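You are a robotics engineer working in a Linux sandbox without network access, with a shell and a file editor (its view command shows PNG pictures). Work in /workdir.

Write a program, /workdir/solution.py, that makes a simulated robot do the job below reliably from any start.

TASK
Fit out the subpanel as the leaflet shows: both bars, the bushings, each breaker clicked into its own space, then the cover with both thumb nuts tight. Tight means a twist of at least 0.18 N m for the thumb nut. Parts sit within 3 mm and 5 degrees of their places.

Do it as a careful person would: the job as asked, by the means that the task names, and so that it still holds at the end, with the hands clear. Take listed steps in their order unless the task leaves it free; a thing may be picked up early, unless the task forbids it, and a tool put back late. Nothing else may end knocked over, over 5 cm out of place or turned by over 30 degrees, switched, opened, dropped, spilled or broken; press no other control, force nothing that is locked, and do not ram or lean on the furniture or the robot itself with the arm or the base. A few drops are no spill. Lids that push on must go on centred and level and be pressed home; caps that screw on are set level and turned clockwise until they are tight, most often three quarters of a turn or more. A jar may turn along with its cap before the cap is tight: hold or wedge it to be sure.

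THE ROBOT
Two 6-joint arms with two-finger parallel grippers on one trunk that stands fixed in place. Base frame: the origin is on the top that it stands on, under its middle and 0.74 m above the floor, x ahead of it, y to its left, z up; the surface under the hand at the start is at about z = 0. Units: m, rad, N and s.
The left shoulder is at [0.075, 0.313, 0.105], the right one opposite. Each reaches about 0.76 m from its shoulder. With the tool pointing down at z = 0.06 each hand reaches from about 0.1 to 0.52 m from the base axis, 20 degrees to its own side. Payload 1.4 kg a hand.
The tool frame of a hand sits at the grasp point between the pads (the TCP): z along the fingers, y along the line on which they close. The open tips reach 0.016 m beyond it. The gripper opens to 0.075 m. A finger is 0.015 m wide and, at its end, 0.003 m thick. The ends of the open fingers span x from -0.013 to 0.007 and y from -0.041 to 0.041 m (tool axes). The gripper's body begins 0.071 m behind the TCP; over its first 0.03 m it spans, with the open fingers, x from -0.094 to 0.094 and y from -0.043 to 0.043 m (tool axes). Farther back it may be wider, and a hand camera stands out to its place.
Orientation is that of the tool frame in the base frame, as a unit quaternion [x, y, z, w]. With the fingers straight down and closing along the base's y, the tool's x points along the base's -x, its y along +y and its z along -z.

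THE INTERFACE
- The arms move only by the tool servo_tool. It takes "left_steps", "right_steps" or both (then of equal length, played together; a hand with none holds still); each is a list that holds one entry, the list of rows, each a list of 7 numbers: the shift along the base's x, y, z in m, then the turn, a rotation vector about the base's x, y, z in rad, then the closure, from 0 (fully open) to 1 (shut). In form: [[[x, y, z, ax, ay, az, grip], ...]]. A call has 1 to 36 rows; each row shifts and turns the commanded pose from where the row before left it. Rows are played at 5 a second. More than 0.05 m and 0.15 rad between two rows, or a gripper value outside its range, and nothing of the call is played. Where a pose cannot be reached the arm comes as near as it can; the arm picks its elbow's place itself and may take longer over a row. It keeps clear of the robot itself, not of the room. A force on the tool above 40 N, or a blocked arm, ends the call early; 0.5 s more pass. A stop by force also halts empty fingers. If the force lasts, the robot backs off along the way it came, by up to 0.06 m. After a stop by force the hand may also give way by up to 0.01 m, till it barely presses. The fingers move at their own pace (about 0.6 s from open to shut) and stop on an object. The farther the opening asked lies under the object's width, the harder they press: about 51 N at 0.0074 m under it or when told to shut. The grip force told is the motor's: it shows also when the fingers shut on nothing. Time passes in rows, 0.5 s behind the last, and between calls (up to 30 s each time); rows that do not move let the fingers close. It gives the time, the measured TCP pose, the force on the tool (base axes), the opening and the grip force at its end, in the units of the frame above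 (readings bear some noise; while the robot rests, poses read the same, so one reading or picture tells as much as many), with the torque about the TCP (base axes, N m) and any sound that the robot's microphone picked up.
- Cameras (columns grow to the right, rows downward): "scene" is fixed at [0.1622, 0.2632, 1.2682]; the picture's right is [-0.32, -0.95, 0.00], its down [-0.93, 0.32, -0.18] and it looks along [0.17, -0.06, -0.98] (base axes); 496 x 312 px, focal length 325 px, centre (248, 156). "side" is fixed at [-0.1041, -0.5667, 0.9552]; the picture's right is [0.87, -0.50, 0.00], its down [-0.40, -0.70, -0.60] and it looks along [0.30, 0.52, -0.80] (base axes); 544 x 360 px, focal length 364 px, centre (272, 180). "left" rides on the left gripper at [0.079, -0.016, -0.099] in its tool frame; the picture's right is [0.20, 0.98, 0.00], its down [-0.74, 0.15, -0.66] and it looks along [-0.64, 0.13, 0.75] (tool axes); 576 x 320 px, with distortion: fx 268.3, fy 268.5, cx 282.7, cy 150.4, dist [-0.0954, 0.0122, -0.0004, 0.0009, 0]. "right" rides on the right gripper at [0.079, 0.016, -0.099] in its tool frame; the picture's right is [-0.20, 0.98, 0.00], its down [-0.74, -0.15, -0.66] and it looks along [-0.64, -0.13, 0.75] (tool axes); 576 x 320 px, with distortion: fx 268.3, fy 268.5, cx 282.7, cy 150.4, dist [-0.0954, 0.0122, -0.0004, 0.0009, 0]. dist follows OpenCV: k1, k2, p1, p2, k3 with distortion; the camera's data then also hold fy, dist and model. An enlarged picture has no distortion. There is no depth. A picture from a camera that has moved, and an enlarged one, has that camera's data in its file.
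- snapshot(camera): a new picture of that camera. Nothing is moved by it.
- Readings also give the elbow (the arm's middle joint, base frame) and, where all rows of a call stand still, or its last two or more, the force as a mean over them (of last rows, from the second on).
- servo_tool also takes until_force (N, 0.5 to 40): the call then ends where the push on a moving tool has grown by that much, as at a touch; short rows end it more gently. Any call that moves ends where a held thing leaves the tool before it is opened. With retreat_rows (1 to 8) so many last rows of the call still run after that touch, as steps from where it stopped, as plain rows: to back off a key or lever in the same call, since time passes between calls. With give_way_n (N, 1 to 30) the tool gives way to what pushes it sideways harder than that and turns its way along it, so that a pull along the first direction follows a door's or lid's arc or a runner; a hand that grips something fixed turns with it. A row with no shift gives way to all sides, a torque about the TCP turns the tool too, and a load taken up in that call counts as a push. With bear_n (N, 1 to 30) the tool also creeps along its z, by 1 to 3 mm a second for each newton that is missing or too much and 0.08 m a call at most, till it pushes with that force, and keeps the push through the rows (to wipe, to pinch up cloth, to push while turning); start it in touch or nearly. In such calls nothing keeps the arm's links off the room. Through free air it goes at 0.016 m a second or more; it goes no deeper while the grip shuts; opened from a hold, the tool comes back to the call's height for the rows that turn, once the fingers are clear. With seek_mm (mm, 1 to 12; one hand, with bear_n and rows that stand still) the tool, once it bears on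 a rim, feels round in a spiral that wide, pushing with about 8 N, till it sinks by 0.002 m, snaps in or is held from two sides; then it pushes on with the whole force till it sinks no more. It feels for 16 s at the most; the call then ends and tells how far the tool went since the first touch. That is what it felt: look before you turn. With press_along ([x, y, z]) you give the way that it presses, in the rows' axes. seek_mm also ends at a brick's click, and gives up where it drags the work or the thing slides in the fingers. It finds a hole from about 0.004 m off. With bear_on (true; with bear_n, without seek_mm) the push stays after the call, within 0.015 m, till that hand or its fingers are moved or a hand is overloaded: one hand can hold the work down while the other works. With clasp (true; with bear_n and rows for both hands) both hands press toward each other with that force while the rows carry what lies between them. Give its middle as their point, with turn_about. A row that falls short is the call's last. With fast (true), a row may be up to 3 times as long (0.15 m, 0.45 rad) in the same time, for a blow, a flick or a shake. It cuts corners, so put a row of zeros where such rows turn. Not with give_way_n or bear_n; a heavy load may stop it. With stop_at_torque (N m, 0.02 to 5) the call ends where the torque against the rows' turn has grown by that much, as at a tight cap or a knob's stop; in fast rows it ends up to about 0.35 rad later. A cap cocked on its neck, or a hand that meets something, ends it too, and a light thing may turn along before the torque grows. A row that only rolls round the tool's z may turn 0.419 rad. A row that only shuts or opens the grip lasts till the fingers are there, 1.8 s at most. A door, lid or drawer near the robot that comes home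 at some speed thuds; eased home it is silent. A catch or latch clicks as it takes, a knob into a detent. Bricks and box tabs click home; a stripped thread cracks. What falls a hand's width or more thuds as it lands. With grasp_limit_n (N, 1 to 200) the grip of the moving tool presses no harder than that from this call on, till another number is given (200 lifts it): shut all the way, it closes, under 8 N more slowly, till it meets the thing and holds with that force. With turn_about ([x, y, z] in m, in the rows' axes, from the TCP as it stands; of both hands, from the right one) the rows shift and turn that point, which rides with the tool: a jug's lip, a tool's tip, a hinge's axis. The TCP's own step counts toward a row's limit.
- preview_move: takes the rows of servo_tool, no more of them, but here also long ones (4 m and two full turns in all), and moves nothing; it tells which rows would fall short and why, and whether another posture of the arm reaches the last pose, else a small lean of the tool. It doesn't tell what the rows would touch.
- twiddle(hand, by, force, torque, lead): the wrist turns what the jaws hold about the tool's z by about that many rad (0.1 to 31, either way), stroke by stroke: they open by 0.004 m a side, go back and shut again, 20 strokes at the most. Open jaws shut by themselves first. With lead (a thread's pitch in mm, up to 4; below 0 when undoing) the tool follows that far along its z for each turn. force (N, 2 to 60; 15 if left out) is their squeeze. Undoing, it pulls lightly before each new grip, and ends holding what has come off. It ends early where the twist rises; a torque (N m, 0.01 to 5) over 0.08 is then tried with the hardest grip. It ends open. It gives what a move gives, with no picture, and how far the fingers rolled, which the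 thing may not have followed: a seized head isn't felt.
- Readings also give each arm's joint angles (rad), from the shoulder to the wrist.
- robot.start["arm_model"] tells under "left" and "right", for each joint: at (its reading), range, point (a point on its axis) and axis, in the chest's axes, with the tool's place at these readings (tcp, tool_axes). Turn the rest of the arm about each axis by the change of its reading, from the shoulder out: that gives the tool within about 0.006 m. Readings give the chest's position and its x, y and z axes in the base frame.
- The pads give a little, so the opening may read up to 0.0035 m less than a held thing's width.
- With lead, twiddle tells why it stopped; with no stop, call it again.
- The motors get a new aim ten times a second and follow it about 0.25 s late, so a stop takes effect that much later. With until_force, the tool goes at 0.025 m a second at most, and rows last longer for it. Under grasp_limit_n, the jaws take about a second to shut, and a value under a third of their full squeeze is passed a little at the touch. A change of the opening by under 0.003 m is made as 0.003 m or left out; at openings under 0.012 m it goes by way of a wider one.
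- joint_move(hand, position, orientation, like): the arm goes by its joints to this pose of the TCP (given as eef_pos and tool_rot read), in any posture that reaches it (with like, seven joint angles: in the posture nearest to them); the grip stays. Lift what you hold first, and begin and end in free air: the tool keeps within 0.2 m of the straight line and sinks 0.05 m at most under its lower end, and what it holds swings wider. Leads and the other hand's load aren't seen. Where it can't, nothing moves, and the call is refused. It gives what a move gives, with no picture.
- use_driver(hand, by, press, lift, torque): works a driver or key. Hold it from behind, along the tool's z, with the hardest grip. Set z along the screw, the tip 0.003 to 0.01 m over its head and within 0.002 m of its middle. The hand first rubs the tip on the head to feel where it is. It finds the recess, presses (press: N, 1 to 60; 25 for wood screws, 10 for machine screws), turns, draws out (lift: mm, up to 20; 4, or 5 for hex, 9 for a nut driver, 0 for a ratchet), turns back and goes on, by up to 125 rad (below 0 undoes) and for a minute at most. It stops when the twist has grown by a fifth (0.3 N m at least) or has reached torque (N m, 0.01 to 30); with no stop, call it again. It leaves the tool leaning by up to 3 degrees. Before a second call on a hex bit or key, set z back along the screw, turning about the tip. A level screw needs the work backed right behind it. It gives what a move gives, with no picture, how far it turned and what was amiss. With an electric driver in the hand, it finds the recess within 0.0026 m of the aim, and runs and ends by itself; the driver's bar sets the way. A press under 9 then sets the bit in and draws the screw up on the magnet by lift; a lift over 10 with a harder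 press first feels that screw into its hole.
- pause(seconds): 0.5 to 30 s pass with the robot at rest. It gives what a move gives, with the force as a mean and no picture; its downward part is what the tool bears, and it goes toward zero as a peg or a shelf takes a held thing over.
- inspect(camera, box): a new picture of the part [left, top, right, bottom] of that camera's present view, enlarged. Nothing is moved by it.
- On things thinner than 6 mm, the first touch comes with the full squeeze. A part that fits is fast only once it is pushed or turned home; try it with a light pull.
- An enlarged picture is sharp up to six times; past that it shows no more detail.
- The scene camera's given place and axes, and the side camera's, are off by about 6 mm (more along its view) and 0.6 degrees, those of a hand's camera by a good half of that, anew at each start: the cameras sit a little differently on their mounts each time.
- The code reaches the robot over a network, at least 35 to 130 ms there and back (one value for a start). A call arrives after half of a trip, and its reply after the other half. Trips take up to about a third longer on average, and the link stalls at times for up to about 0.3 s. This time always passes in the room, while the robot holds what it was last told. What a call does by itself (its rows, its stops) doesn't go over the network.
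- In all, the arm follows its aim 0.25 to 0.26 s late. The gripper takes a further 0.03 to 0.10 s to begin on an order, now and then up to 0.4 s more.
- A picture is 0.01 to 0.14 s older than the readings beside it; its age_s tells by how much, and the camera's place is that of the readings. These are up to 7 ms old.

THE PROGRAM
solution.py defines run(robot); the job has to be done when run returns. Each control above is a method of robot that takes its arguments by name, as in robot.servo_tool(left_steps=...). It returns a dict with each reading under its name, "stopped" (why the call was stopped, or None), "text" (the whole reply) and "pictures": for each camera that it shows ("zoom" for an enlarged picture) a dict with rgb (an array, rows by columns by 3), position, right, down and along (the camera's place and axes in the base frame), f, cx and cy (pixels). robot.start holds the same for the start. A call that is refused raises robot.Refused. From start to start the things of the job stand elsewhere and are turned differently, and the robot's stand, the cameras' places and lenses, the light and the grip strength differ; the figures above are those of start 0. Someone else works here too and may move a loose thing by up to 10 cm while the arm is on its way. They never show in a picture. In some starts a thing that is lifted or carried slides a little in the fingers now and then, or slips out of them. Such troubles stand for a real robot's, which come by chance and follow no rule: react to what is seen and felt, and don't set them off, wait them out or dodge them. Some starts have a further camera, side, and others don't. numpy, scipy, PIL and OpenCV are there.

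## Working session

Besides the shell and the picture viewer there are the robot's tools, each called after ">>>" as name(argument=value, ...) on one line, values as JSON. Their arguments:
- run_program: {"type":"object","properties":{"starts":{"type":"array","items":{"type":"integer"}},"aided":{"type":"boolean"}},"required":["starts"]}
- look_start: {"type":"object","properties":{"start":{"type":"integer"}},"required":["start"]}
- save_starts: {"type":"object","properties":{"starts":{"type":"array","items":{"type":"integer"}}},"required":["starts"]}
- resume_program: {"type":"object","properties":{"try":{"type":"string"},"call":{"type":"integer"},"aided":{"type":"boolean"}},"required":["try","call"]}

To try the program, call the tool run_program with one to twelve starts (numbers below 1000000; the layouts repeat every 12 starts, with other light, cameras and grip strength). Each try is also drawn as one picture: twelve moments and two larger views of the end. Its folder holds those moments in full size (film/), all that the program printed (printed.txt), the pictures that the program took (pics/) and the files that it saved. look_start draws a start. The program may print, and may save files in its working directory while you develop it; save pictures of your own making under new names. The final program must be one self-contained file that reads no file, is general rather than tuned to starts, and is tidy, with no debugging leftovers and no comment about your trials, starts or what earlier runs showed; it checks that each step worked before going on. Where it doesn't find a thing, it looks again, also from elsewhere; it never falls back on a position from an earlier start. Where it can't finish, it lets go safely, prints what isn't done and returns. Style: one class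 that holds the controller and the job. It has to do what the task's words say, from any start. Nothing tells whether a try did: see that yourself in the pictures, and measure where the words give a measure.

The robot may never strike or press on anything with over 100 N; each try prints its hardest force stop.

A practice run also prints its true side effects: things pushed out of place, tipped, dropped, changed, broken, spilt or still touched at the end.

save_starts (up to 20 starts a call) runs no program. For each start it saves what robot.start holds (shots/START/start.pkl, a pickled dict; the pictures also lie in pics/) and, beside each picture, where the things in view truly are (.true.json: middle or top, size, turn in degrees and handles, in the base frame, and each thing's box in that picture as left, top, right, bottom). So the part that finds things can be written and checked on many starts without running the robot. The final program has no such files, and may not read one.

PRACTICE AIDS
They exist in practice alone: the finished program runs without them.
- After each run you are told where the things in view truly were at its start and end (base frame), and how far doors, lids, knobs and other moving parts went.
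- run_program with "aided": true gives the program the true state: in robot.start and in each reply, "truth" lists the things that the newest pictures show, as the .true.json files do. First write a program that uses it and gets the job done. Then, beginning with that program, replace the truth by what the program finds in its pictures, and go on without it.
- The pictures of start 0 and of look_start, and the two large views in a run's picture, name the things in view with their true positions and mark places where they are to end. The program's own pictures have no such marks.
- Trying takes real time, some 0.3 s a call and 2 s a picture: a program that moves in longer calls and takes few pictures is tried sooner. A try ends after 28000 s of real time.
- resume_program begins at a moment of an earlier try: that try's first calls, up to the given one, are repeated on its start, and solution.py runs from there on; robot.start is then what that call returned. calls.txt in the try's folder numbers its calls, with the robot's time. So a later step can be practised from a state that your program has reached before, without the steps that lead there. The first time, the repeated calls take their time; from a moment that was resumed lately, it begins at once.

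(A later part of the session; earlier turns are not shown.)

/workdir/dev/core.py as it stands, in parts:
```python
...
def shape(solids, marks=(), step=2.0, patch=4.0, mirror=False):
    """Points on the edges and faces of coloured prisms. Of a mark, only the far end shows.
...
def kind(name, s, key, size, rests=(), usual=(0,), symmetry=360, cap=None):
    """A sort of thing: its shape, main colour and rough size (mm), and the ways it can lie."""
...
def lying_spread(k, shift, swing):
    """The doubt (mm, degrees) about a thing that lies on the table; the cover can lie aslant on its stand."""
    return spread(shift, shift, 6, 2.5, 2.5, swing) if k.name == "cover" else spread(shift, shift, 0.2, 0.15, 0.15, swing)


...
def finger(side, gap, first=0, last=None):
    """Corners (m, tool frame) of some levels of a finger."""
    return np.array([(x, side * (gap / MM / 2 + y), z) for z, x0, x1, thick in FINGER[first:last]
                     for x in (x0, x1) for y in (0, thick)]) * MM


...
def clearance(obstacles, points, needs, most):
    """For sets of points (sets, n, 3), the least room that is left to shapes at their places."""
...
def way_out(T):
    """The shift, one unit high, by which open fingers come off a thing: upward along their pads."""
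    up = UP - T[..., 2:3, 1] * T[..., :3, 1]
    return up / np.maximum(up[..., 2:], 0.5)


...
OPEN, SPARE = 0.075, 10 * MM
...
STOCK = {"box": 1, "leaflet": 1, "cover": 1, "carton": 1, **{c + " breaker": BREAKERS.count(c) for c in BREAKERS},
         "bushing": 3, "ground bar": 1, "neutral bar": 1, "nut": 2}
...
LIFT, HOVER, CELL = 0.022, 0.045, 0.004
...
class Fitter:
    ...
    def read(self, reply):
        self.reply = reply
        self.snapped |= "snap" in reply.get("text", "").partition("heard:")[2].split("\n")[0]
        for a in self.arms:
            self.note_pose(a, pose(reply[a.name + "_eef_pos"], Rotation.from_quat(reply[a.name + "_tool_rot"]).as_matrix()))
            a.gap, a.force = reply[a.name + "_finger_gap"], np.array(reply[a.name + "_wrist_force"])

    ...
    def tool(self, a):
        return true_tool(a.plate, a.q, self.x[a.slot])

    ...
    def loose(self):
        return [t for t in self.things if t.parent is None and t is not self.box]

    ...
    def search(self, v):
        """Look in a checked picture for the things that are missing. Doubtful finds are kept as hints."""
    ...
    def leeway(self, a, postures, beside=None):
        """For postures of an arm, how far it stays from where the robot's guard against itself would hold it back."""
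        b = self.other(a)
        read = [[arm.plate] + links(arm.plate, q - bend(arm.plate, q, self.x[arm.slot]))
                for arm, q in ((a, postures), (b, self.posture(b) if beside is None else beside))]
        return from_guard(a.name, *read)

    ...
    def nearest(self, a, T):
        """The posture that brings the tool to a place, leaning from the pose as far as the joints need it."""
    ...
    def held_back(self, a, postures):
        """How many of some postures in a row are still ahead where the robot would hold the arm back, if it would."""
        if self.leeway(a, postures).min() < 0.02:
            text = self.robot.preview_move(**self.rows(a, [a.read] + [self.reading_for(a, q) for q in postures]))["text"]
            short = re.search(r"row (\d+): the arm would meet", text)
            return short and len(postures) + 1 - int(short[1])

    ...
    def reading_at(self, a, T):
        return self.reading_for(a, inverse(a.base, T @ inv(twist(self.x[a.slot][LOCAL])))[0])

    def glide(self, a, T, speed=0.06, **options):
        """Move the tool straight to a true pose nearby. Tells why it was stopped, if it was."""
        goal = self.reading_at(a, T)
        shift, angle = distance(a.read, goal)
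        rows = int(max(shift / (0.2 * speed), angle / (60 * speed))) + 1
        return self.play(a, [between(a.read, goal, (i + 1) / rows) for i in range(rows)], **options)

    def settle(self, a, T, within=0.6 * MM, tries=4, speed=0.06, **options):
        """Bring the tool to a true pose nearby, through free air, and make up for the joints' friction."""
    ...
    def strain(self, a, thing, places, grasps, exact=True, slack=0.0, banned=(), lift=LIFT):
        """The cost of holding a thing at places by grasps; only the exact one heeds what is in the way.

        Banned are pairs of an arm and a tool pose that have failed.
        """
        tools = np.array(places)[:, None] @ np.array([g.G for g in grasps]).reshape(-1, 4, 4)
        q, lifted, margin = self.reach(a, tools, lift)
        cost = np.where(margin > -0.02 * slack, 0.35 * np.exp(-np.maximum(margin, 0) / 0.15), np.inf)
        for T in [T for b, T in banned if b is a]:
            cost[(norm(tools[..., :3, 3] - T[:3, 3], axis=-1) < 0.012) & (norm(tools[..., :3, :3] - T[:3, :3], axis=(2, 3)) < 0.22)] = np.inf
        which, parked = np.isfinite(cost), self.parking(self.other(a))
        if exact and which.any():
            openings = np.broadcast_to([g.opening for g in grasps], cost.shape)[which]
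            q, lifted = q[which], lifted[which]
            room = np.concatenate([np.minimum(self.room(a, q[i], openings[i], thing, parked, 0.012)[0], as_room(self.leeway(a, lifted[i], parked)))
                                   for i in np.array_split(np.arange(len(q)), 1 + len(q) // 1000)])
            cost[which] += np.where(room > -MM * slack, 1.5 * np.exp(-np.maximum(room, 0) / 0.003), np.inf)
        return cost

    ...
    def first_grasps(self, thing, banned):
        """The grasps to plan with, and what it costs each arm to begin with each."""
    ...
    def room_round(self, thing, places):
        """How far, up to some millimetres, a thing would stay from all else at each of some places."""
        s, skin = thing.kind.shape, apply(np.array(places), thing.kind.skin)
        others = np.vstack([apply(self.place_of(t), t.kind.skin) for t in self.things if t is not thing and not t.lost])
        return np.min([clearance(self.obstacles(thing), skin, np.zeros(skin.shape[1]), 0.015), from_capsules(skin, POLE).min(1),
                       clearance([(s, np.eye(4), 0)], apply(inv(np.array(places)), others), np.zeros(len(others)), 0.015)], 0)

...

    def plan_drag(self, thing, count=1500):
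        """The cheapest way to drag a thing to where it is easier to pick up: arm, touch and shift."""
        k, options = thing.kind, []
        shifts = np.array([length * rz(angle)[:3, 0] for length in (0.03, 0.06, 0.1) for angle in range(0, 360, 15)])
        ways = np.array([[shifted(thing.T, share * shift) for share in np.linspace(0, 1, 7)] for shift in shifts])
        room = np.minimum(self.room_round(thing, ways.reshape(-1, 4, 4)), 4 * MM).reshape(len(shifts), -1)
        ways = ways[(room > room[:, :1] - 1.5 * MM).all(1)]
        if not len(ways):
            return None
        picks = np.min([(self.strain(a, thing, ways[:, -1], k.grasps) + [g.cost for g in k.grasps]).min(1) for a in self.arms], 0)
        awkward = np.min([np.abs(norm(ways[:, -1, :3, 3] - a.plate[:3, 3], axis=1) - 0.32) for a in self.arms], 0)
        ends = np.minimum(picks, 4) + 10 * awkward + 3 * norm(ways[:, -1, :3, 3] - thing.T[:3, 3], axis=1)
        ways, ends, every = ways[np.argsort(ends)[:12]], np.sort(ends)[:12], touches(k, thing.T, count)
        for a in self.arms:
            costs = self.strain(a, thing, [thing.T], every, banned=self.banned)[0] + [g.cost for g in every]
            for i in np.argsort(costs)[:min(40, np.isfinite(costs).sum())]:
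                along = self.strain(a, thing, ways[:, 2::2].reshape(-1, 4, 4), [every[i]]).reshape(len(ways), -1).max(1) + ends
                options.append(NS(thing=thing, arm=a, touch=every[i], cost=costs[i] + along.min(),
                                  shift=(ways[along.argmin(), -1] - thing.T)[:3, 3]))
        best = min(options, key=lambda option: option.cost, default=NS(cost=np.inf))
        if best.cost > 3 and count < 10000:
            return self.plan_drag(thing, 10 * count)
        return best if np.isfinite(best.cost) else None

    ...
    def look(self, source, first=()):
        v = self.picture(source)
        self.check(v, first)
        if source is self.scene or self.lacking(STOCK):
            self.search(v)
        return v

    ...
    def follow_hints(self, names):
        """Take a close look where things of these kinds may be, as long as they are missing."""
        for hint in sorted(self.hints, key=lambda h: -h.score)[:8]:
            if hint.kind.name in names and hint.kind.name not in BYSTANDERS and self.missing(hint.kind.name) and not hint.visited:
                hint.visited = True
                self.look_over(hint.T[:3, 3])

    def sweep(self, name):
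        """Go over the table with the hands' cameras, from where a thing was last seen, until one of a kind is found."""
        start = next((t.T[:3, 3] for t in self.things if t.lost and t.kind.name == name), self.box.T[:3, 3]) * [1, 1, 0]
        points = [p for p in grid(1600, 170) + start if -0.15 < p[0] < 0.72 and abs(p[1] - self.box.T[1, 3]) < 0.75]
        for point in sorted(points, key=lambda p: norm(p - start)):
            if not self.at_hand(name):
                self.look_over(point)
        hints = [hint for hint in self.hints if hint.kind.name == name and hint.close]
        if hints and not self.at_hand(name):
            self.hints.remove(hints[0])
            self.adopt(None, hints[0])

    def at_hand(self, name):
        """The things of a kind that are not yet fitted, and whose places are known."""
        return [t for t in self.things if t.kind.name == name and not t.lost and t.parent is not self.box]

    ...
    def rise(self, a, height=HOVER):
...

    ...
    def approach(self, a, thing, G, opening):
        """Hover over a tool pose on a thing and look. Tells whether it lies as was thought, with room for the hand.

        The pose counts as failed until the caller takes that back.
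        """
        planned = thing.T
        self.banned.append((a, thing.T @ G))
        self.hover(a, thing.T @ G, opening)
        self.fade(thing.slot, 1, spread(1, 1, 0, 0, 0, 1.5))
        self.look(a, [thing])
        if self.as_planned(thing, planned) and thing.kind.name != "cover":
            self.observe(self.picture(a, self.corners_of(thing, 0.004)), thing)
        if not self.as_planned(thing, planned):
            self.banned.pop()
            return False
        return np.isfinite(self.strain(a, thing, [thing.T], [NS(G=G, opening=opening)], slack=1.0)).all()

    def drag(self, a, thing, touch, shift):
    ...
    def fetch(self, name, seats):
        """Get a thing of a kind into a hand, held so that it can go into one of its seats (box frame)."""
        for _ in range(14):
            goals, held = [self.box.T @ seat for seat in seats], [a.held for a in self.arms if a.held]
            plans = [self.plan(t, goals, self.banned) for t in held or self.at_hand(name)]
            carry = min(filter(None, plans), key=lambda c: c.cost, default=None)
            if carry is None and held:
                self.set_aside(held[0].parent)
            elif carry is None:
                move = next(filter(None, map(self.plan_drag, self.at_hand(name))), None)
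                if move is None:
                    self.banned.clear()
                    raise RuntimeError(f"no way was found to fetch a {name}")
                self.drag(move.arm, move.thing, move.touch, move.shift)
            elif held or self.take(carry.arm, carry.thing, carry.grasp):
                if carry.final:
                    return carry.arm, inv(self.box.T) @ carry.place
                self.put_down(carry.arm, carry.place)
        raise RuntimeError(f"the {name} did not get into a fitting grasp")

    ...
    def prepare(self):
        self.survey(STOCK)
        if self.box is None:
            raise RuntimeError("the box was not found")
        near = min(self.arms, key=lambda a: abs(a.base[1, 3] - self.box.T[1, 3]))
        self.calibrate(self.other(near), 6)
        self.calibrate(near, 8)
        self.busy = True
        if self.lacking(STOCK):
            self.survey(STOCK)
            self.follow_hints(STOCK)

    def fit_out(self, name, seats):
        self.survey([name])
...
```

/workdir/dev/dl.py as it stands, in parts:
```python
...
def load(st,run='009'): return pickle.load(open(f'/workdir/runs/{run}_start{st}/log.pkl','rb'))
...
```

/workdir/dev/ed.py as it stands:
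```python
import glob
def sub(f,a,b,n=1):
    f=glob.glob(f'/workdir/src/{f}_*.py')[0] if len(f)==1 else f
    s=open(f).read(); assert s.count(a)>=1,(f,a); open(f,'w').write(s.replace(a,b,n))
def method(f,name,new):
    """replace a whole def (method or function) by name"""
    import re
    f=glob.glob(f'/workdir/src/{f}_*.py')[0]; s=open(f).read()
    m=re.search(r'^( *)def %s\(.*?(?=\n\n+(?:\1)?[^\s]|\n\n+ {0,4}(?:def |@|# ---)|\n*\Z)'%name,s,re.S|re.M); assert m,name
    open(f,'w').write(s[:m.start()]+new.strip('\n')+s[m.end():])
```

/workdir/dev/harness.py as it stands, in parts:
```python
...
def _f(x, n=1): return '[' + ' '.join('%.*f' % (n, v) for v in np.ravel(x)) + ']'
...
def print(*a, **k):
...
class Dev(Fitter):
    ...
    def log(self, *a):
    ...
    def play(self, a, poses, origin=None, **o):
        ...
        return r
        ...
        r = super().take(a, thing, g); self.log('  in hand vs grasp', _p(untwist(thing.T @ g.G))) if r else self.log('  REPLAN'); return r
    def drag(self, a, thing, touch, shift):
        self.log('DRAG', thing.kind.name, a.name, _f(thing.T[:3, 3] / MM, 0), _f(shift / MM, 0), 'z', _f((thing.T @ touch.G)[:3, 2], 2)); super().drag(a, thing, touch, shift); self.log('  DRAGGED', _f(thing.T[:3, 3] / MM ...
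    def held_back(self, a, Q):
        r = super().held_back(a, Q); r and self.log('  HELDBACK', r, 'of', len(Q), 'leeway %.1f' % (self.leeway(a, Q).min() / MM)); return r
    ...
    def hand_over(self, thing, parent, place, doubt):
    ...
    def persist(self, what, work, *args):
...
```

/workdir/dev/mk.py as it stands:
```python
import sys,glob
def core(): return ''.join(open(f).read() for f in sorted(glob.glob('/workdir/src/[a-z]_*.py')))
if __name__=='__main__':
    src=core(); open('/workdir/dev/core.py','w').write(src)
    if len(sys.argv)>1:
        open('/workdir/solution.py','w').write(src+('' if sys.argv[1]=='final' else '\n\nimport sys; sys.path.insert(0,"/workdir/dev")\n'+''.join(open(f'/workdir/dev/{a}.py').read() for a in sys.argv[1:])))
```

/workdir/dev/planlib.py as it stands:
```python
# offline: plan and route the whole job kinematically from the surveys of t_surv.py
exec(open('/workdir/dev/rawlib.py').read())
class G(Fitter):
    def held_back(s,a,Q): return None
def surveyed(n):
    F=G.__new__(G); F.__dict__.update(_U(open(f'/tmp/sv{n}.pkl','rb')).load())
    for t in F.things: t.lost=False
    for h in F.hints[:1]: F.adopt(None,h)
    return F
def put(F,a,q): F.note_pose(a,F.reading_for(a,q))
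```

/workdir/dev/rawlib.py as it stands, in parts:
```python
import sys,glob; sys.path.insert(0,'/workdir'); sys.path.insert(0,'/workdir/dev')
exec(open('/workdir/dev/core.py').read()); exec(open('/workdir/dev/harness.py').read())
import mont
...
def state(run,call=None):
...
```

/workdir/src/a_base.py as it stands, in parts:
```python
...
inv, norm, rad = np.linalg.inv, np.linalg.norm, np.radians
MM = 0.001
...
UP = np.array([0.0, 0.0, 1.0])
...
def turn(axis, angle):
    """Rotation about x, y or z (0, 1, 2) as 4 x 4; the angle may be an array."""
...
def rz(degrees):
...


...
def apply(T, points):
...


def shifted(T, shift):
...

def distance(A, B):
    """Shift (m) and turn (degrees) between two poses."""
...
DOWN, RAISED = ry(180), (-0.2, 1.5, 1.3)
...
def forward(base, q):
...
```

```bash
cd /workdir/dev; python3 - <<'E'
from ed import *
sub('g','''            short = re.search(r"row (\\d+): the arm would meet", text)
            return short and len(postures) + 1 - int(short[1])
''','''            short = re.search(r"row (\\d+): the arm would meet[^;]*; short by ([\\d.]+) m", text)
            if short and (int(short[1]) < len(postures) or float(short[2]) > 0.004):
                return len(postures) + 1 - int(short[1])
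''')
sub('g','''would hold the arm back, if it would."""''','''would hold the arm back, if it would.

        The last one may be missed by a little.
        """''')
E
python3 mk.py harness x7; grep -n "def held_back" -A12 core.py
```

```text
1480:    def held_back(self, a, postures):
1481-        """How many of some postures in a row are still ahead where the robot would hold the arm back, if it would.
1482-
1483-        The last one may be missed by a little.
1484-        """
1485-        if self.leeway(a, postures).min() < 0.02:
1486-            text = self.robot.preview_move(**self.rows(a, [a.read] + [self.reading_for(a, q) for q in postures]))["text"]
1487-            short = re.search(r"row (\d+): the arm would meet[^;]*; short by ([\d.]+) m", text)
1488-            if short and (int(short[1]) < len(postures) or float(short[2]) > 0.004):
1489-                return len(postures) + 1 - int(short[1])
1490-
1491-    def route(self, a, goal, gap, onward=()):
1492-        """A clear way to a posture, from which the arm can go onward: straight, lifted at the ends, or higher up."""
```

>>> resume_program(try="033_start142", call=105, aided=true)

```text
start 142: the program ran to its end; ended at 418 s after 29 calls; force stops 0; side effects: none; picture: runs/038_start142/film.png
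truly, at the start (base frame, m): neutral bar middle [0.352, 0.245, 0.008], turned 142.0 degrees; ground bar middle [0.574, -0.039, 0.008], turned -7.0 degrees; cable bushing middle [0.511, 0.014, 0.013], turned 105.0 degrees; cable bushing middle [0.42, -0.367, 0.013], turned -109.0 degrees; cable bushing middle [0.449, -0.287, 0.013], turned 121.0 degrees; subpanel cover middle [0.235, 0.011, 0.02], turned -167.0 degrees; orange double breaker middle [0.212, -0.808, 0.025], turned -131.0 degrees; yellow breaker middle [0.292, -0.503, 0.012], turned 175.0 degrees; white breaker middle [0.396, -0.644, 0.012], turned 84.0 degrees; blue breaker middle [0.296, -0.595, 0.012], turned 98.0 degrees; yellow breaker middle [0.355, -0.799, 0.012], turned -64.0 degrees; yellow breaker middle [0.117, -0.697, 0.012], turned 175.0 degrees; white breaker middle [0.099, -0.557, 0.012], turned -104.0 degrees; thumb nut middle [0.123, -0.373, 0.008], turned 149.0 degrees; thumb nut middle [0.43, -0.487, 0.008], turned 102.0 degrees
truly, at the end (base frame, m): neutral bar middle [0.352, 0.245, 0.008], turned 142.0 degrees; ground bar middle [0.574, -0.039, 0.008], turned -7.0 degrees; cable bushing middle [0.511, 0.014, 0.013], turned 105.0 degrees; cable bushing middle [0.42, -0.367, 0.013], turned -109.0 degrees; cable bushing middle [0.449, -0.287, 0.013], turned 121.0 degrees; subpanel cover middle [0.235, 0.011, 0.02], turned -167.0 degrees; orange double breaker middle [0.212, -0.808, 0.025], turned -131.0 degrees; yellow breaker middle [0.292, -0.503, 0.012], turned 175.0 degrees; white breaker middle [0.396, -0.644, 0.012], turned 84.0 degrees; blue breaker middle [0.296, -0.595, 0.012], turned 98.0 degrees; yellow breaker middle [0.355, -0.799, 0.012], turned -64.0 degrees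; yellow breaker middle [0.117, -0.697, 0.012], turned 175.0 degrees; white breaker middle [0.099, -0.557, 0.012], turned -104.0 degrees; thumb nut middle [0.122, -0.388, 0.008], turned 149.0 degrees; thumb nut middle [0.43, -0.487, 0.008], turned 102.0 degrees
EXC AttributeError("'NoneType' object has no attribute 'arm'")
```

```bash
cd /workdir; grep -v "obs " runs/038_start142/log.txt | cut -c1-220 | head -50
```

```text
 105   211 STEP drag
 105   211 DRAG nut right [125 -373 0] [-0 -100 0] z [0.54 0.27 -0.80]
 106   232   mv l 18 [-32.7 555.1 258.9] miss [2.2 -1.4 1.6][-0.3 -0.9 0.6] F [1 1 2] gap 75.0    
 107   233   mv r 1 [-14.0 -559.9 253.4] miss [-0.5 0.1 0.0][0.0 -0.0 -0.1] F [-0 0 0] gap 0.0    
 108   233   HELDBACK 1 of 23 leeway 4.4
 108   233 !! TROUBLE drag RuntimeError('the right arm finds no clear way')
 108   233 RECOVER
 108   233 DRAG nut right [125 -373 0] [-0 -100 0] z [0.50 0.25 -0.83]
 109   233   HELDBACK 1 of 25 leeway -0.2
 109   233 !! TROUBLE drag RuntimeError('the right arm finds no clear way')
 109   233 RECOVER
 109   233 DRAG nut right [125 -373 0] [-0 -100 0] z [0.68 0.21 -0.70]
 110   233   HELDBACK 1 of 22 leeway 0.3
 110   233 !! TROUBLE drag RuntimeError('the right arm finds no clear way')
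 110   233 RECOVER
 110   233 DRAG nut right [125 -373 0] [-0 -100 0] z [0.51 0.43 -0.75]
 111   233   HELDBACK 2 of 29 leeway -2.1
 111   233 !! TROUBLE drag RuntimeError('the right arm finds no clear way')
 111   233 RECOVER
 111   233 DRAG nut right [125 -373 0] [-0 -100 0] z [0.52 0.41 -0.75]
 112   233   HELDBACK 1 of 27 leeway -0.4
 112   233 !! TROUBLE drag RuntimeError('the right arm finds no clear way')
 112   233 RECOVER
 112   233 DRAG nut right [125 -373 0] [-0 -100 0] z [0.62 0.38 -0.69]
 113   233   HELDBACK 2 of 21 leeway 2.4
 113   233 !! TROUBLE drag RuntimeError('the right arm finds no clear way')
 113   233 RECOVER
 113   233 DRAG nut right [125 -373 0] [-26 -97 0] z [0.36 0.25 -0.90]
 114   233   HELDBACK 1 of 20 leeway 3.9
 114   233 !! TROUBLE drag RuntimeError('the right arm finds no clear way')
 114   233 RECOVER
 114   233 DRAG nut right [125 -373 0] [-0 -100 0] z [0.67 0.29 -0.68]
 115   233   HELDBACK 4 of 30 leeway -1.7
 116   233   HELDBACK 3 of 27 leeway -1.7
 117   233   HELDBACK 3 of 24 leeway -1.7
 118   233   HELDBACK 4 of 28 leeway -1.7
 119   233   HELDBACK 2 of 21 leeway -1.7
 119   233 !! TROUBLE drag RuntimeError('the right arm finds no clear way')
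 119   233 RECOVER
 119   233 DRAG nut right [125 -373 0] [-0 -100 0] z [0.47 0.52 -0.72]
 120   233   HELDBACK 1 of 25 leeway -1.0
 120   233 !! TROUBLE drag RuntimeError('the right arm finds no clear way')
 120   233 RECOVER
 120   233 DRAG nut right [125 -373 0] [-0 -100 0] z [0.68 0.37 -0.64]
 121   233   HELDBACK 1 of 23 leeway -3.3
 121   233 !! TROUBLE drag RuntimeError('the right arm finds no clear way')
 121   233 RECOVER
 121   233 DRAG nut right [125 -373 0] [-0 -60 0] z [-0.14 0.60 -0.79]
 122   233   HELDBACK 1 of 26 leeway -3.8
 122   233 !! TROUBLE drag RuntimeError('the right arm finds no clear way')
```

```bash
cd /workdir; grep -v "obs " runs/038_start142/log.txt | cut -c1-260 | sed -n 51,90p; python3 - <<'E'
import pickle,re,collections,numpy as np
d=pickle.load(open('/workdir/runs/036_start142/near.pkl','rb'))
print(len(d))
c=collections.Counter()
for x in d:
    m=re.search(r'short by ([\d.]+) m and ([\d.]+)',x[-1])
    c[m[1] if m else None]+=1
print(sorted(c.items(),key=str))
for x in d[:400:40]: print(x[-2],x[-1][:200])
E
```

```text
 122   233 RECOVER
 122   233 DRAG nut right [125 -373 0] [0 -30 0] z [0.17 -0.20 -0.96]
 124   408   mv r 13 [160.2 -363.2 81.8] miss [-0.5 -0.8 -0.2][0.1 0.3 0.1] F [-0 -2 1] gap 0.0    
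 125   410   mv r 1 [160.5 -363.7 81.1] miss [0.2 -0.6 -0.6][0.0 -0.2 0.0] F [-0 -0 -1] gap 75.0    
 126   410 PIC right f 228
 127   410 PIC right f 569
 128   412   mv r 2 [163.9 -359.9 60.2] miss [0.5 0.7 1.4][-0.1 -0.2 -0.2] F [1 -0 0] gap 75.0  {'until_force': 22}  
 129   413   mv r 2 [166.6 -360.6 41.2] miss [0.3 -0.7 0.5][-0.4 0.0 0.2] F [-0 -1 2] gap 75.0    
 130   414   mv r 3 [166.5 -360.5 37.4] miss [0.1 -0.6 4.6][-0.3 -0.1 0.1] F [0 0 2] gap 75.0  {'until_force': 7} stopped in row 3 (right hand): the force on the tool changed by as much as was asked; the  
 131   416   mv r 6 [165.5 -378.6 37.4] miss [-1.2 12.0 -1.0][3.6 -0.1 -0.9] F [-0 3 7] gap 74.7  {'bear_n': 5, 'press_along': [0, 0, -1]}  
 132   417   mv r 1 [165.3 -377.8 37.2] miss [-0.2 0.8 -0.4][0.7 0.2 -0.3] F [0 1 6] gap 75.0    
 133   418   mv r 3 [158.8 -381.6 80.8] miss [-0.0 -2.6 -1.4][-0.2 -0.2 -0.2] F [0 0 -3] gap 75.0    
 134   418 PIC right f 228
 134   418   DRAGGED [124 -388 0] False
 134   418 !! TROUBLE drag AttributeError("'NoneType' object has no attribute 'arm'")
 134   418 Traceback (most recent call last):
  File "solution.py", line 2370, in guarded
    try: body(F)
         ~~~~^^^
  File "solution.py", line 2379, in body
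    F.persist('drag',one)
    ~~~~~~~~~^^^^^^^^^^^^
  File "solution.py", line 2362, in persist
    try: r = super().persist(what, logged, *args)
             ~~~~~~~~~~~~~~~^^^^^^^^^^^^^^^^^^^^^
  File "solution.py", line 2189, in persist
    work(*arguments)
    ~~~~^^^^^^^^^^^^
  File "solution.py", line 2356, in logged
    try: work(*a)
         ~~~~^^^^
  File "solution.py", line 2378, in one
    a=F.arms[1]; c=F.plan(th,[F.box.T@s for s in steps()[-1][1]]); F.take(c.arm,th,c.grasp); F.set_aside(c.arm)
                                                                          ^^^^^
AttributeError: 'NoneType' object has no attribute 'arm'

 134   418 == MARK end real 312 cpu 190 pics 3 rss 261
1115
[('0.003', 22), ('0.004', 100), ('0.005', 46), ('0.006', 106), ('0.007', 117), ('0.008', 84), ('0.009', 78), ('0.01', 88), ('0.011', 97), ('0.012', 98), ('0.013', 78), ('0.014', 66), ('0.015', 39), ('0.016', 7), ('0.017', 5), ('0.018', 2), ('0.02', 1), ('0.021', 3), ('0.022', 2), ('0.024', 2), ('0.029', 2), ('0.03', 3), ('0.031', 1), ('0.032', 1), ('0.039', 1), ('0.043', 1), ('0.044', 1), ('0.045', 1), ('0.051', 1), (None, 62)]
[10] right hand would fall short: row 10, 11, 12 (row 10: the arm would meet the robot's body; short by 0.004 m and 0.017 rad; no clear posture reaches the last pose from here)
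[11] right hand would fall short: row 11, 12 (row 11: the arm would meet the robot's body; short by 0.007 m and 0.0 rad; no clear posture reaches the last pose from here)
[11] right hand would fall short: row 11, 12 (row 11: the arm would meet the robot's body; short by 0.003 m and 0.017 rad; no clear posture reaches the last pose from here)
[11] right hand would fall short: row 11, 12 (row 11: the arm would meet the robot's body; short by 0.011 m and 0.0 rad; no clear posture reaches the last pose from here)
[10] right hand would fall short: row 10, 11, 12 (row 10: the arm would meet the robot's body; short by 0.003 m and 0.017 rad; no clear posture reaches the last pose from here; it does with the tool turned
[9] right hand would fall short: row 9, 10, 11, 12 (row 9: the arm would meet the robot's body; short by 0.009 m and 0.0 rad; no clear posture reaches the last pose from here; it does with the tool turned
[12] right hand would fall short: row 12 (row 12: the arm would meet the robot's body; short by 0.006 m and 0.0 rad; no clear posture reaches the last pose from here; it does with the tool turned by [0.314
[11] right hand would fall short: row 11, 12 (row 11: the arm would meet the robot's body; short by 0.014 m and 0.017 rad; no clear posture reaches the last pose from here)
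[11] right hand would fall short: row 11, 12 (row 11: the arm would meet the robot's body; short by 0.011 m and 0.0 rad; no clear posture reaches the last pose from here)
[11] right hand would fall short: row 11, 12 (row 11: the arm would meet the robot's body; short by 0.006 m and 0.0 rad; no clear posture reaches the last pose from here; it does with the tool turned by [0
```

```bash
cd /workdir/dev; python3 - <<'E'
from ed import *
sub('g','float(short[2]) > 0.004):','float(short[2]) > 0.003 + 0.02 * distance(self.tool(a), forward(a.base, postures[-1]))[0]):')
sub('g','''            if short and (int(short[1]) < len(postures) or float(short[2]) > 0.003 + 0.02 * distance(self.tool(a), forward(a.base, postures[-1]))[0]):
''','''            allowed = 0.003 + 0.02 * distance(self.tool(a), forward(a.base, postures[-1]))[0]
            if short and (int(short[1]) < len(postures) or float(short[2]) > allowed):
''')
sub('g','The last one may be missed by a little.','The last one may be missed by a little, and by more from afar, where the preview is less exact.')
sub('g','1.5 * np.exp(-np.maximum(room, 0) / 0.003), np.inf)','1.5 * np.exp(-np.maximum(room, -0.01) / 0.003), np.inf)')
method('e','touches','''
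def touches(k, place, draws):
    """Ways to set fingertips on the top of a thing, in the form of grasps, from rows of numbers between -1 and 1.

    A row tells where on the top, how the tool leans and is turned, and whether the shut tips or one open finger touch.
    """
    s, found = k.shape, []
    top = apply(place, s.spot[s.facing @ place[2, :3] > 0.9])
    top = top[top[:, 2] > top[:, 2].max() - MM]
    for mode, (opening, sides) in enumerate(((OPEN, (-1,)), (0.0, (-1, 1)), (OPEN, (1,)))):
        rows = draws[np.digitize(draws[:, 5], (-0.33, 0.33)) == mode]
        wanted = top.mean(0)[:2] + rows[:, :2] * np.ptp(top, axis=0)[:2] / 2
        spots = 0.25 * top.mean(0) + 0.75 * top[norm(wanted[:, None] - top[:, :2], axis=2).argmin(1)]
        tools = turn(0, rows[:, 2]) @ turn(1, rows[:, 3]) @ DOWN @ turn(2, 3.5 * rows[:, 4])
        tips = apply(tools, np.vstack([finger(side, opening, 0, 1) for side in sides]))
        weights = np.exp(-(tips[..., 2:] - tips[..., 2:].min(1, keepdims=True)) / MM)
        tools[:, :3, 3] = spots - (weights * tips).sum(1) / weights.sum(1)
        points = apply(tools, np.vstack([finger(side, opening) for side in (-1, 1)]))
        points[points[..., 2] > top[0, 2] - 1.5 * MM] += UP
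        free = clearance([(s, place, 0)], points, np.zeros(points.shape[1]), 0.01) > 6 * MM if len(rows) else []
        costs = 2 * (1 + tools[:, 2, 2]) + norm(spots - top.mean(0), axis=1) / 0.02 + 5 * opening
        found += [NS(G=G, opening=opening, cost=cost, draw=row) for G, cost, row in zip(inv(place) @ tools[free], costs[free], rows[free])]
    return found
''')
method('g','plan_drag','''
    def best_touches(self, a, thing):
        """The easiest ways for an arm to touch a thing's top, and their costs, by a random search that narrows down."""
        rng = np.random.default_rng(len(self.banned))
        draws = rng.uniform(-1, 1, (5000, 6))
        for slack in (8, 4, 2, 0, 0):
            every = touches(thing.kind, thing.T, draws)
            costs = self.strain(a, thing, [thing.T], every, slack=slack, banned=self.banned)[0] + [g.cost for g in every]
            best = np.argsort(costs)[:min(60, np.isfinite(costs).sum())]
            if not len(best):
                break
            draws = np.repeat([every[i].draw for i in best], 25, 0)
            draws = (draws + rng.normal(size=draws.shape) * [4, 4, 1, 1, 0.4, 0] * (0.04 + 0.01 * slack)).clip(-1, 1)
        return [(every[i], costs[i]) for i in best[::2]]

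    def plan_drag(self, thing):
        """The cheapest way to drag a thing to where it is easier to pick up: arm, touch and shift."""
        k, options = thing.kind, []
        shifts = np.array([length * rz(angle)[:3, 0] for length in (0.03, 0.06, 0.1) for angle in range(0, 360, 15)])
        ways = np.array([[shifted(thing.T, share * shift) for share in np.linspace(0, 1, 7)] for shift in shifts])
        room = np.minimum(self.room_round(thing, ways.reshape(-1, 4, 4)), 4 * MM).reshape(len(shifts), -1)
        ways = ways[(room > room[:, :1] - 1.5 * MM).all(1)]
        if not len(ways):
            return None
        picks = np.min([(self.strain(a, thing, ways[:, -1], k.grasps) + [g.cost for g in k.grasps]).min(1) for a in self.arms], 0)
        awkward = np.min([np.abs(norm(ways[:, -1, :3, 3] - a.plate[:3, 3], axis=1) - 0.32) for a in self.arms], 0)
        ends = np.minimum(picks, 4) + 10 * awkward + 3 * norm(ways[:, -1, :3, 3] - thing.T[:3, 3], axis=1)
        ways, ends = ways[np.argsort(ends)[:12]], np.sort(ends)[:12]
        for a in self.arms:
            for touch, cost in self.best_touches(a, thing):
                along = self.strain(a, thing, ways[:, 2::2].reshape(-1, 4, 4), [touch]).reshape(len(ways), -1).max(1) + ends
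                options.append(NS(arm=a, touch=touch, cost=cost + along.min(), shift=(ways[along.argmin(), -1] - thing.T)[:3, 3]))
        return min((option for option in options if np.isfinite(option.cost)), key=lambda option: option.cost, default=None)
''')
sub('h','''        return np.isfinite(self.strain(a, thing, [thing.T], [NS(G=G, opening=opening)], slack=1.0)).all()
''','''        return (np.isfinite(self.strain(a, thing, [thing.T], [NS(G=G, opening=opening)], slack=1.0)).all()
                and not self.held_back(a, self.nearest(a, thing.T @ G)[None]))
''')
method('h','drag','''
    def drag(self, thing):
        """Draw a thing over the table with a fingertip on its top, to where it is easier to pick up."""
        move = self.plan_drag(thing)
        if move is None:
            self.banned.clear()
            raise RuntimeError(f"no way was found to get at the {thing.kind.name}")
        a = move.arm
        if self.approach(a, thing, move.touch.G, move.touch.opening):
            T = thing.T @ move.touch.G
            self.settle(a, shifted(T, LIFT * way_out(T)), 2.5 * MM, 2, until_force=22)
            self.settle(a, shifted(T, 0.004 * UP), 1.2 * MM, 3)
            self.glide(a, shifted(T, -0.004 * UP), 0.015, until_force=7)
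            start, aim = self.tool(a), self.reading_at(a, shifted(self.tool(a), move.shift))
            stopped = self.glide(a, shifted(start, move.shift), 0.03, bear_n=5, press_along=[0, 0, -1])
            moved = shifted(thing.T, (self.tool(a) - start)[:3, 3] * [1, 1, 0])
            self.hand_over(thing, None, moved, lying_spread(thing.kind, 6, 10))
            self.play(a, [a.read], None if stopped else aim)
            self.rise(a)
            self.look(a, [thing])

    def drag_out(self):
        """Drag out what lies where no hand can take it, while the empty box leaves the most room for that."""
        for thing in [t for t in self.loose() if t.kind.grasps and not t.lost]:
            for _ in range(12):
                if np.isfinite(self.first_grasps(thing, self.banned)[1].min()):
                    break
                self.drag(thing)
''')
sub('h','''                move = next(filter(None, map(self.plan_drag, self.at_hand(name))), None)
                if move is None:
                    self.banned.clear()
                    raise RuntimeError(f"no way was found to fetch a {name}")
                self.drag(move.arm, move.thing, move.touch, move.shift)
''','''                if not self.at_hand(name):
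                    raise RuntimeError(f"no {name} was found")
                self.drag(self.at_hand(name)[len(self.banned) % len(self.at_hand(name))])
''')
sub('/workdir/dev/harness.py','''    def drag(self, a, thing, touch, shift):
        self.log('DRAG', thing.kind.name, a.name, _f(thing.T[:3, 3] / MM, 0), _f(shift / MM, 0), 'z', _f((thing.T @ touch.G)[:3, 2], 2)); super().drag(a, thing, touch, shift); self.log('  DRAGGED', _f(thing.T[:3, 3] / MM, 0), thing.lost)
''','''    def plan_drag(self, thing):
        m = super().plan_drag(thing); m and self.log('DRAG', thing.kind.name, m.arm.name, _f(thing.T[:3, 3] / MM, 0), _f(m.shift / MM, 0), 'z', _f((thing.T @ m.touch.G)[:3, 2], 2), 'open', m.touch.opening, 'cost %.2f' % m.cost); return m
    def drag(self, thing):
        super().drag(thing); self.log('  DRAGGED', _f(thing.T[:3, 3] / MM, 0), thing.lost)
''')
E
python3 mk.py; sed -n 1,40p ../src/a_base.py | grep -n "def turn" -A8; cat > /tmp/t1.py <<'E'
exec(open('/workdir/dev/planlib.py').read())
import time
F=state('38_142',134); F.__class__=G; F.banned=[]
th=min(F.at_hand('nut'),key=lambda t:t.T[0,3])
for y in (-373,-388,-400,-415,-430,-450):
    th.T[1,3]=y*MM; t=time.time(); b=F.first_grasps(th,[])[1].min(); m=F.plan_drag(th)
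    if m: T=th.T@m.touch.G; print(y,'grasp %.2f'%b,m.arm.name,_f(m.shift/MM,0),_f(T[:3,2],2),m.touch.opening,'cost %.2f'%m.cost,'leeway',_f(F.leeway(m.arm,F.nearest(m.arm,T)[None])/MM),'%.1fs'%(time.time()-t))
    else: print(y,b,None)
E
python3 /tmp/t1.py
```

```text
36:def turn(axis, angle):
37-    """Rotation about x, y or z (0, 1, 2) as 4 x 4; the angle may be an array."""
38-    angle = np.asarray(angle, float)
39-    T = np.zeros(angle.shape + (4, 4))
40-    i, j = (axis + 1) % 3, (axis + 2) % 3
-373 grasp inf right [-0 -100 0] [0.43 0.24 -0.87] 0.0 cost 3.11 leeway [4.8] 4.1s
-388 grasp inf right [-0 -100 0] [0.46 0.19 -0.86] 0.0 cost 2.53 leeway [7.6] 3.9s
-400 grasp inf right [-0 -100 0] [0.45 0.12 -0.88] 0.0 cost 2.19 leeway [8.2] 3.8s
-415 grasp inf right [-50 -87 0] [-0.01 0.07 -1.00] 0.0 cost 1.97 leeway [9.3] 4.0s
-430 grasp 0.69 right [26 -97 0] [0.09 0.00 -1.00] 0.0 cost 1.38 leeway [17.3] 4.1s
-450 grasp 0.08 right [50 -87 0] [0.05 -0.01 -1.00] 0.0 cost 1.09 leeway [19.5] 4.3s
```

```bash
cd /workdir/dev; python3 - <<'E'
from ed import *
sub('h','''to where it is easier to pick up."""
        move = self.plan_drag(thing)
        if move is None:
            self.banned.clear()
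            raise RuntimeError(f"no way was found to get at the {thing.kind.name}")
        a = move.arm
''','''to where it is easier to pick up.

        Tells whether there was a way to try it.
        """
        move = self.plan_drag(thing)
        if move is None:
            return False
        a = move.arm
''')
sub('h','''            self.rise(a)
            self.look(a, [thing])

''','''            self.rise(a)
            self.look(a, [thing])
        return True

''')
sub('h','''                if np.isfinite(self.first_grasps(thing, self.banned)[1].min()):
                    break
                self.drag(thing)
''','''                if np.isfinite(self.first_grasps(thing, self.banned)[1].min()) or not self.drag(thing):
                    break
''')
sub('h','''                if not self.at_hand(name):
                    raise RuntimeError(f"no {name} was found")
                self.drag(self.at_hand(name)[len(self.banned) % len(self.at_hand(name))])
''','''                if not any(self.drag(t) for t in self.at_hand(name)):
                    self.banned.clear()
                    raise RuntimeError(f"no way was found to fetch a {name}")
''')
sub('h','''            self.follow_hints(STOCK)
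''','''            self.follow_hints(STOCK)
        self.persist("getting at the things", self.drag_out)
''')
sub('/workdir/dev/harness.py',"super().drag(thing); self.log('  DRAGGED', _f(thing.T[:3, 3] / MM, 0), thing.lost)","r = super().drag(thing); self.log('  DRAGGED', r, _f(thing.T[:3, 3] / MM, 0), thing.lost); return r")
E
python3 mk.py harness full
```

```text
(no output)
```

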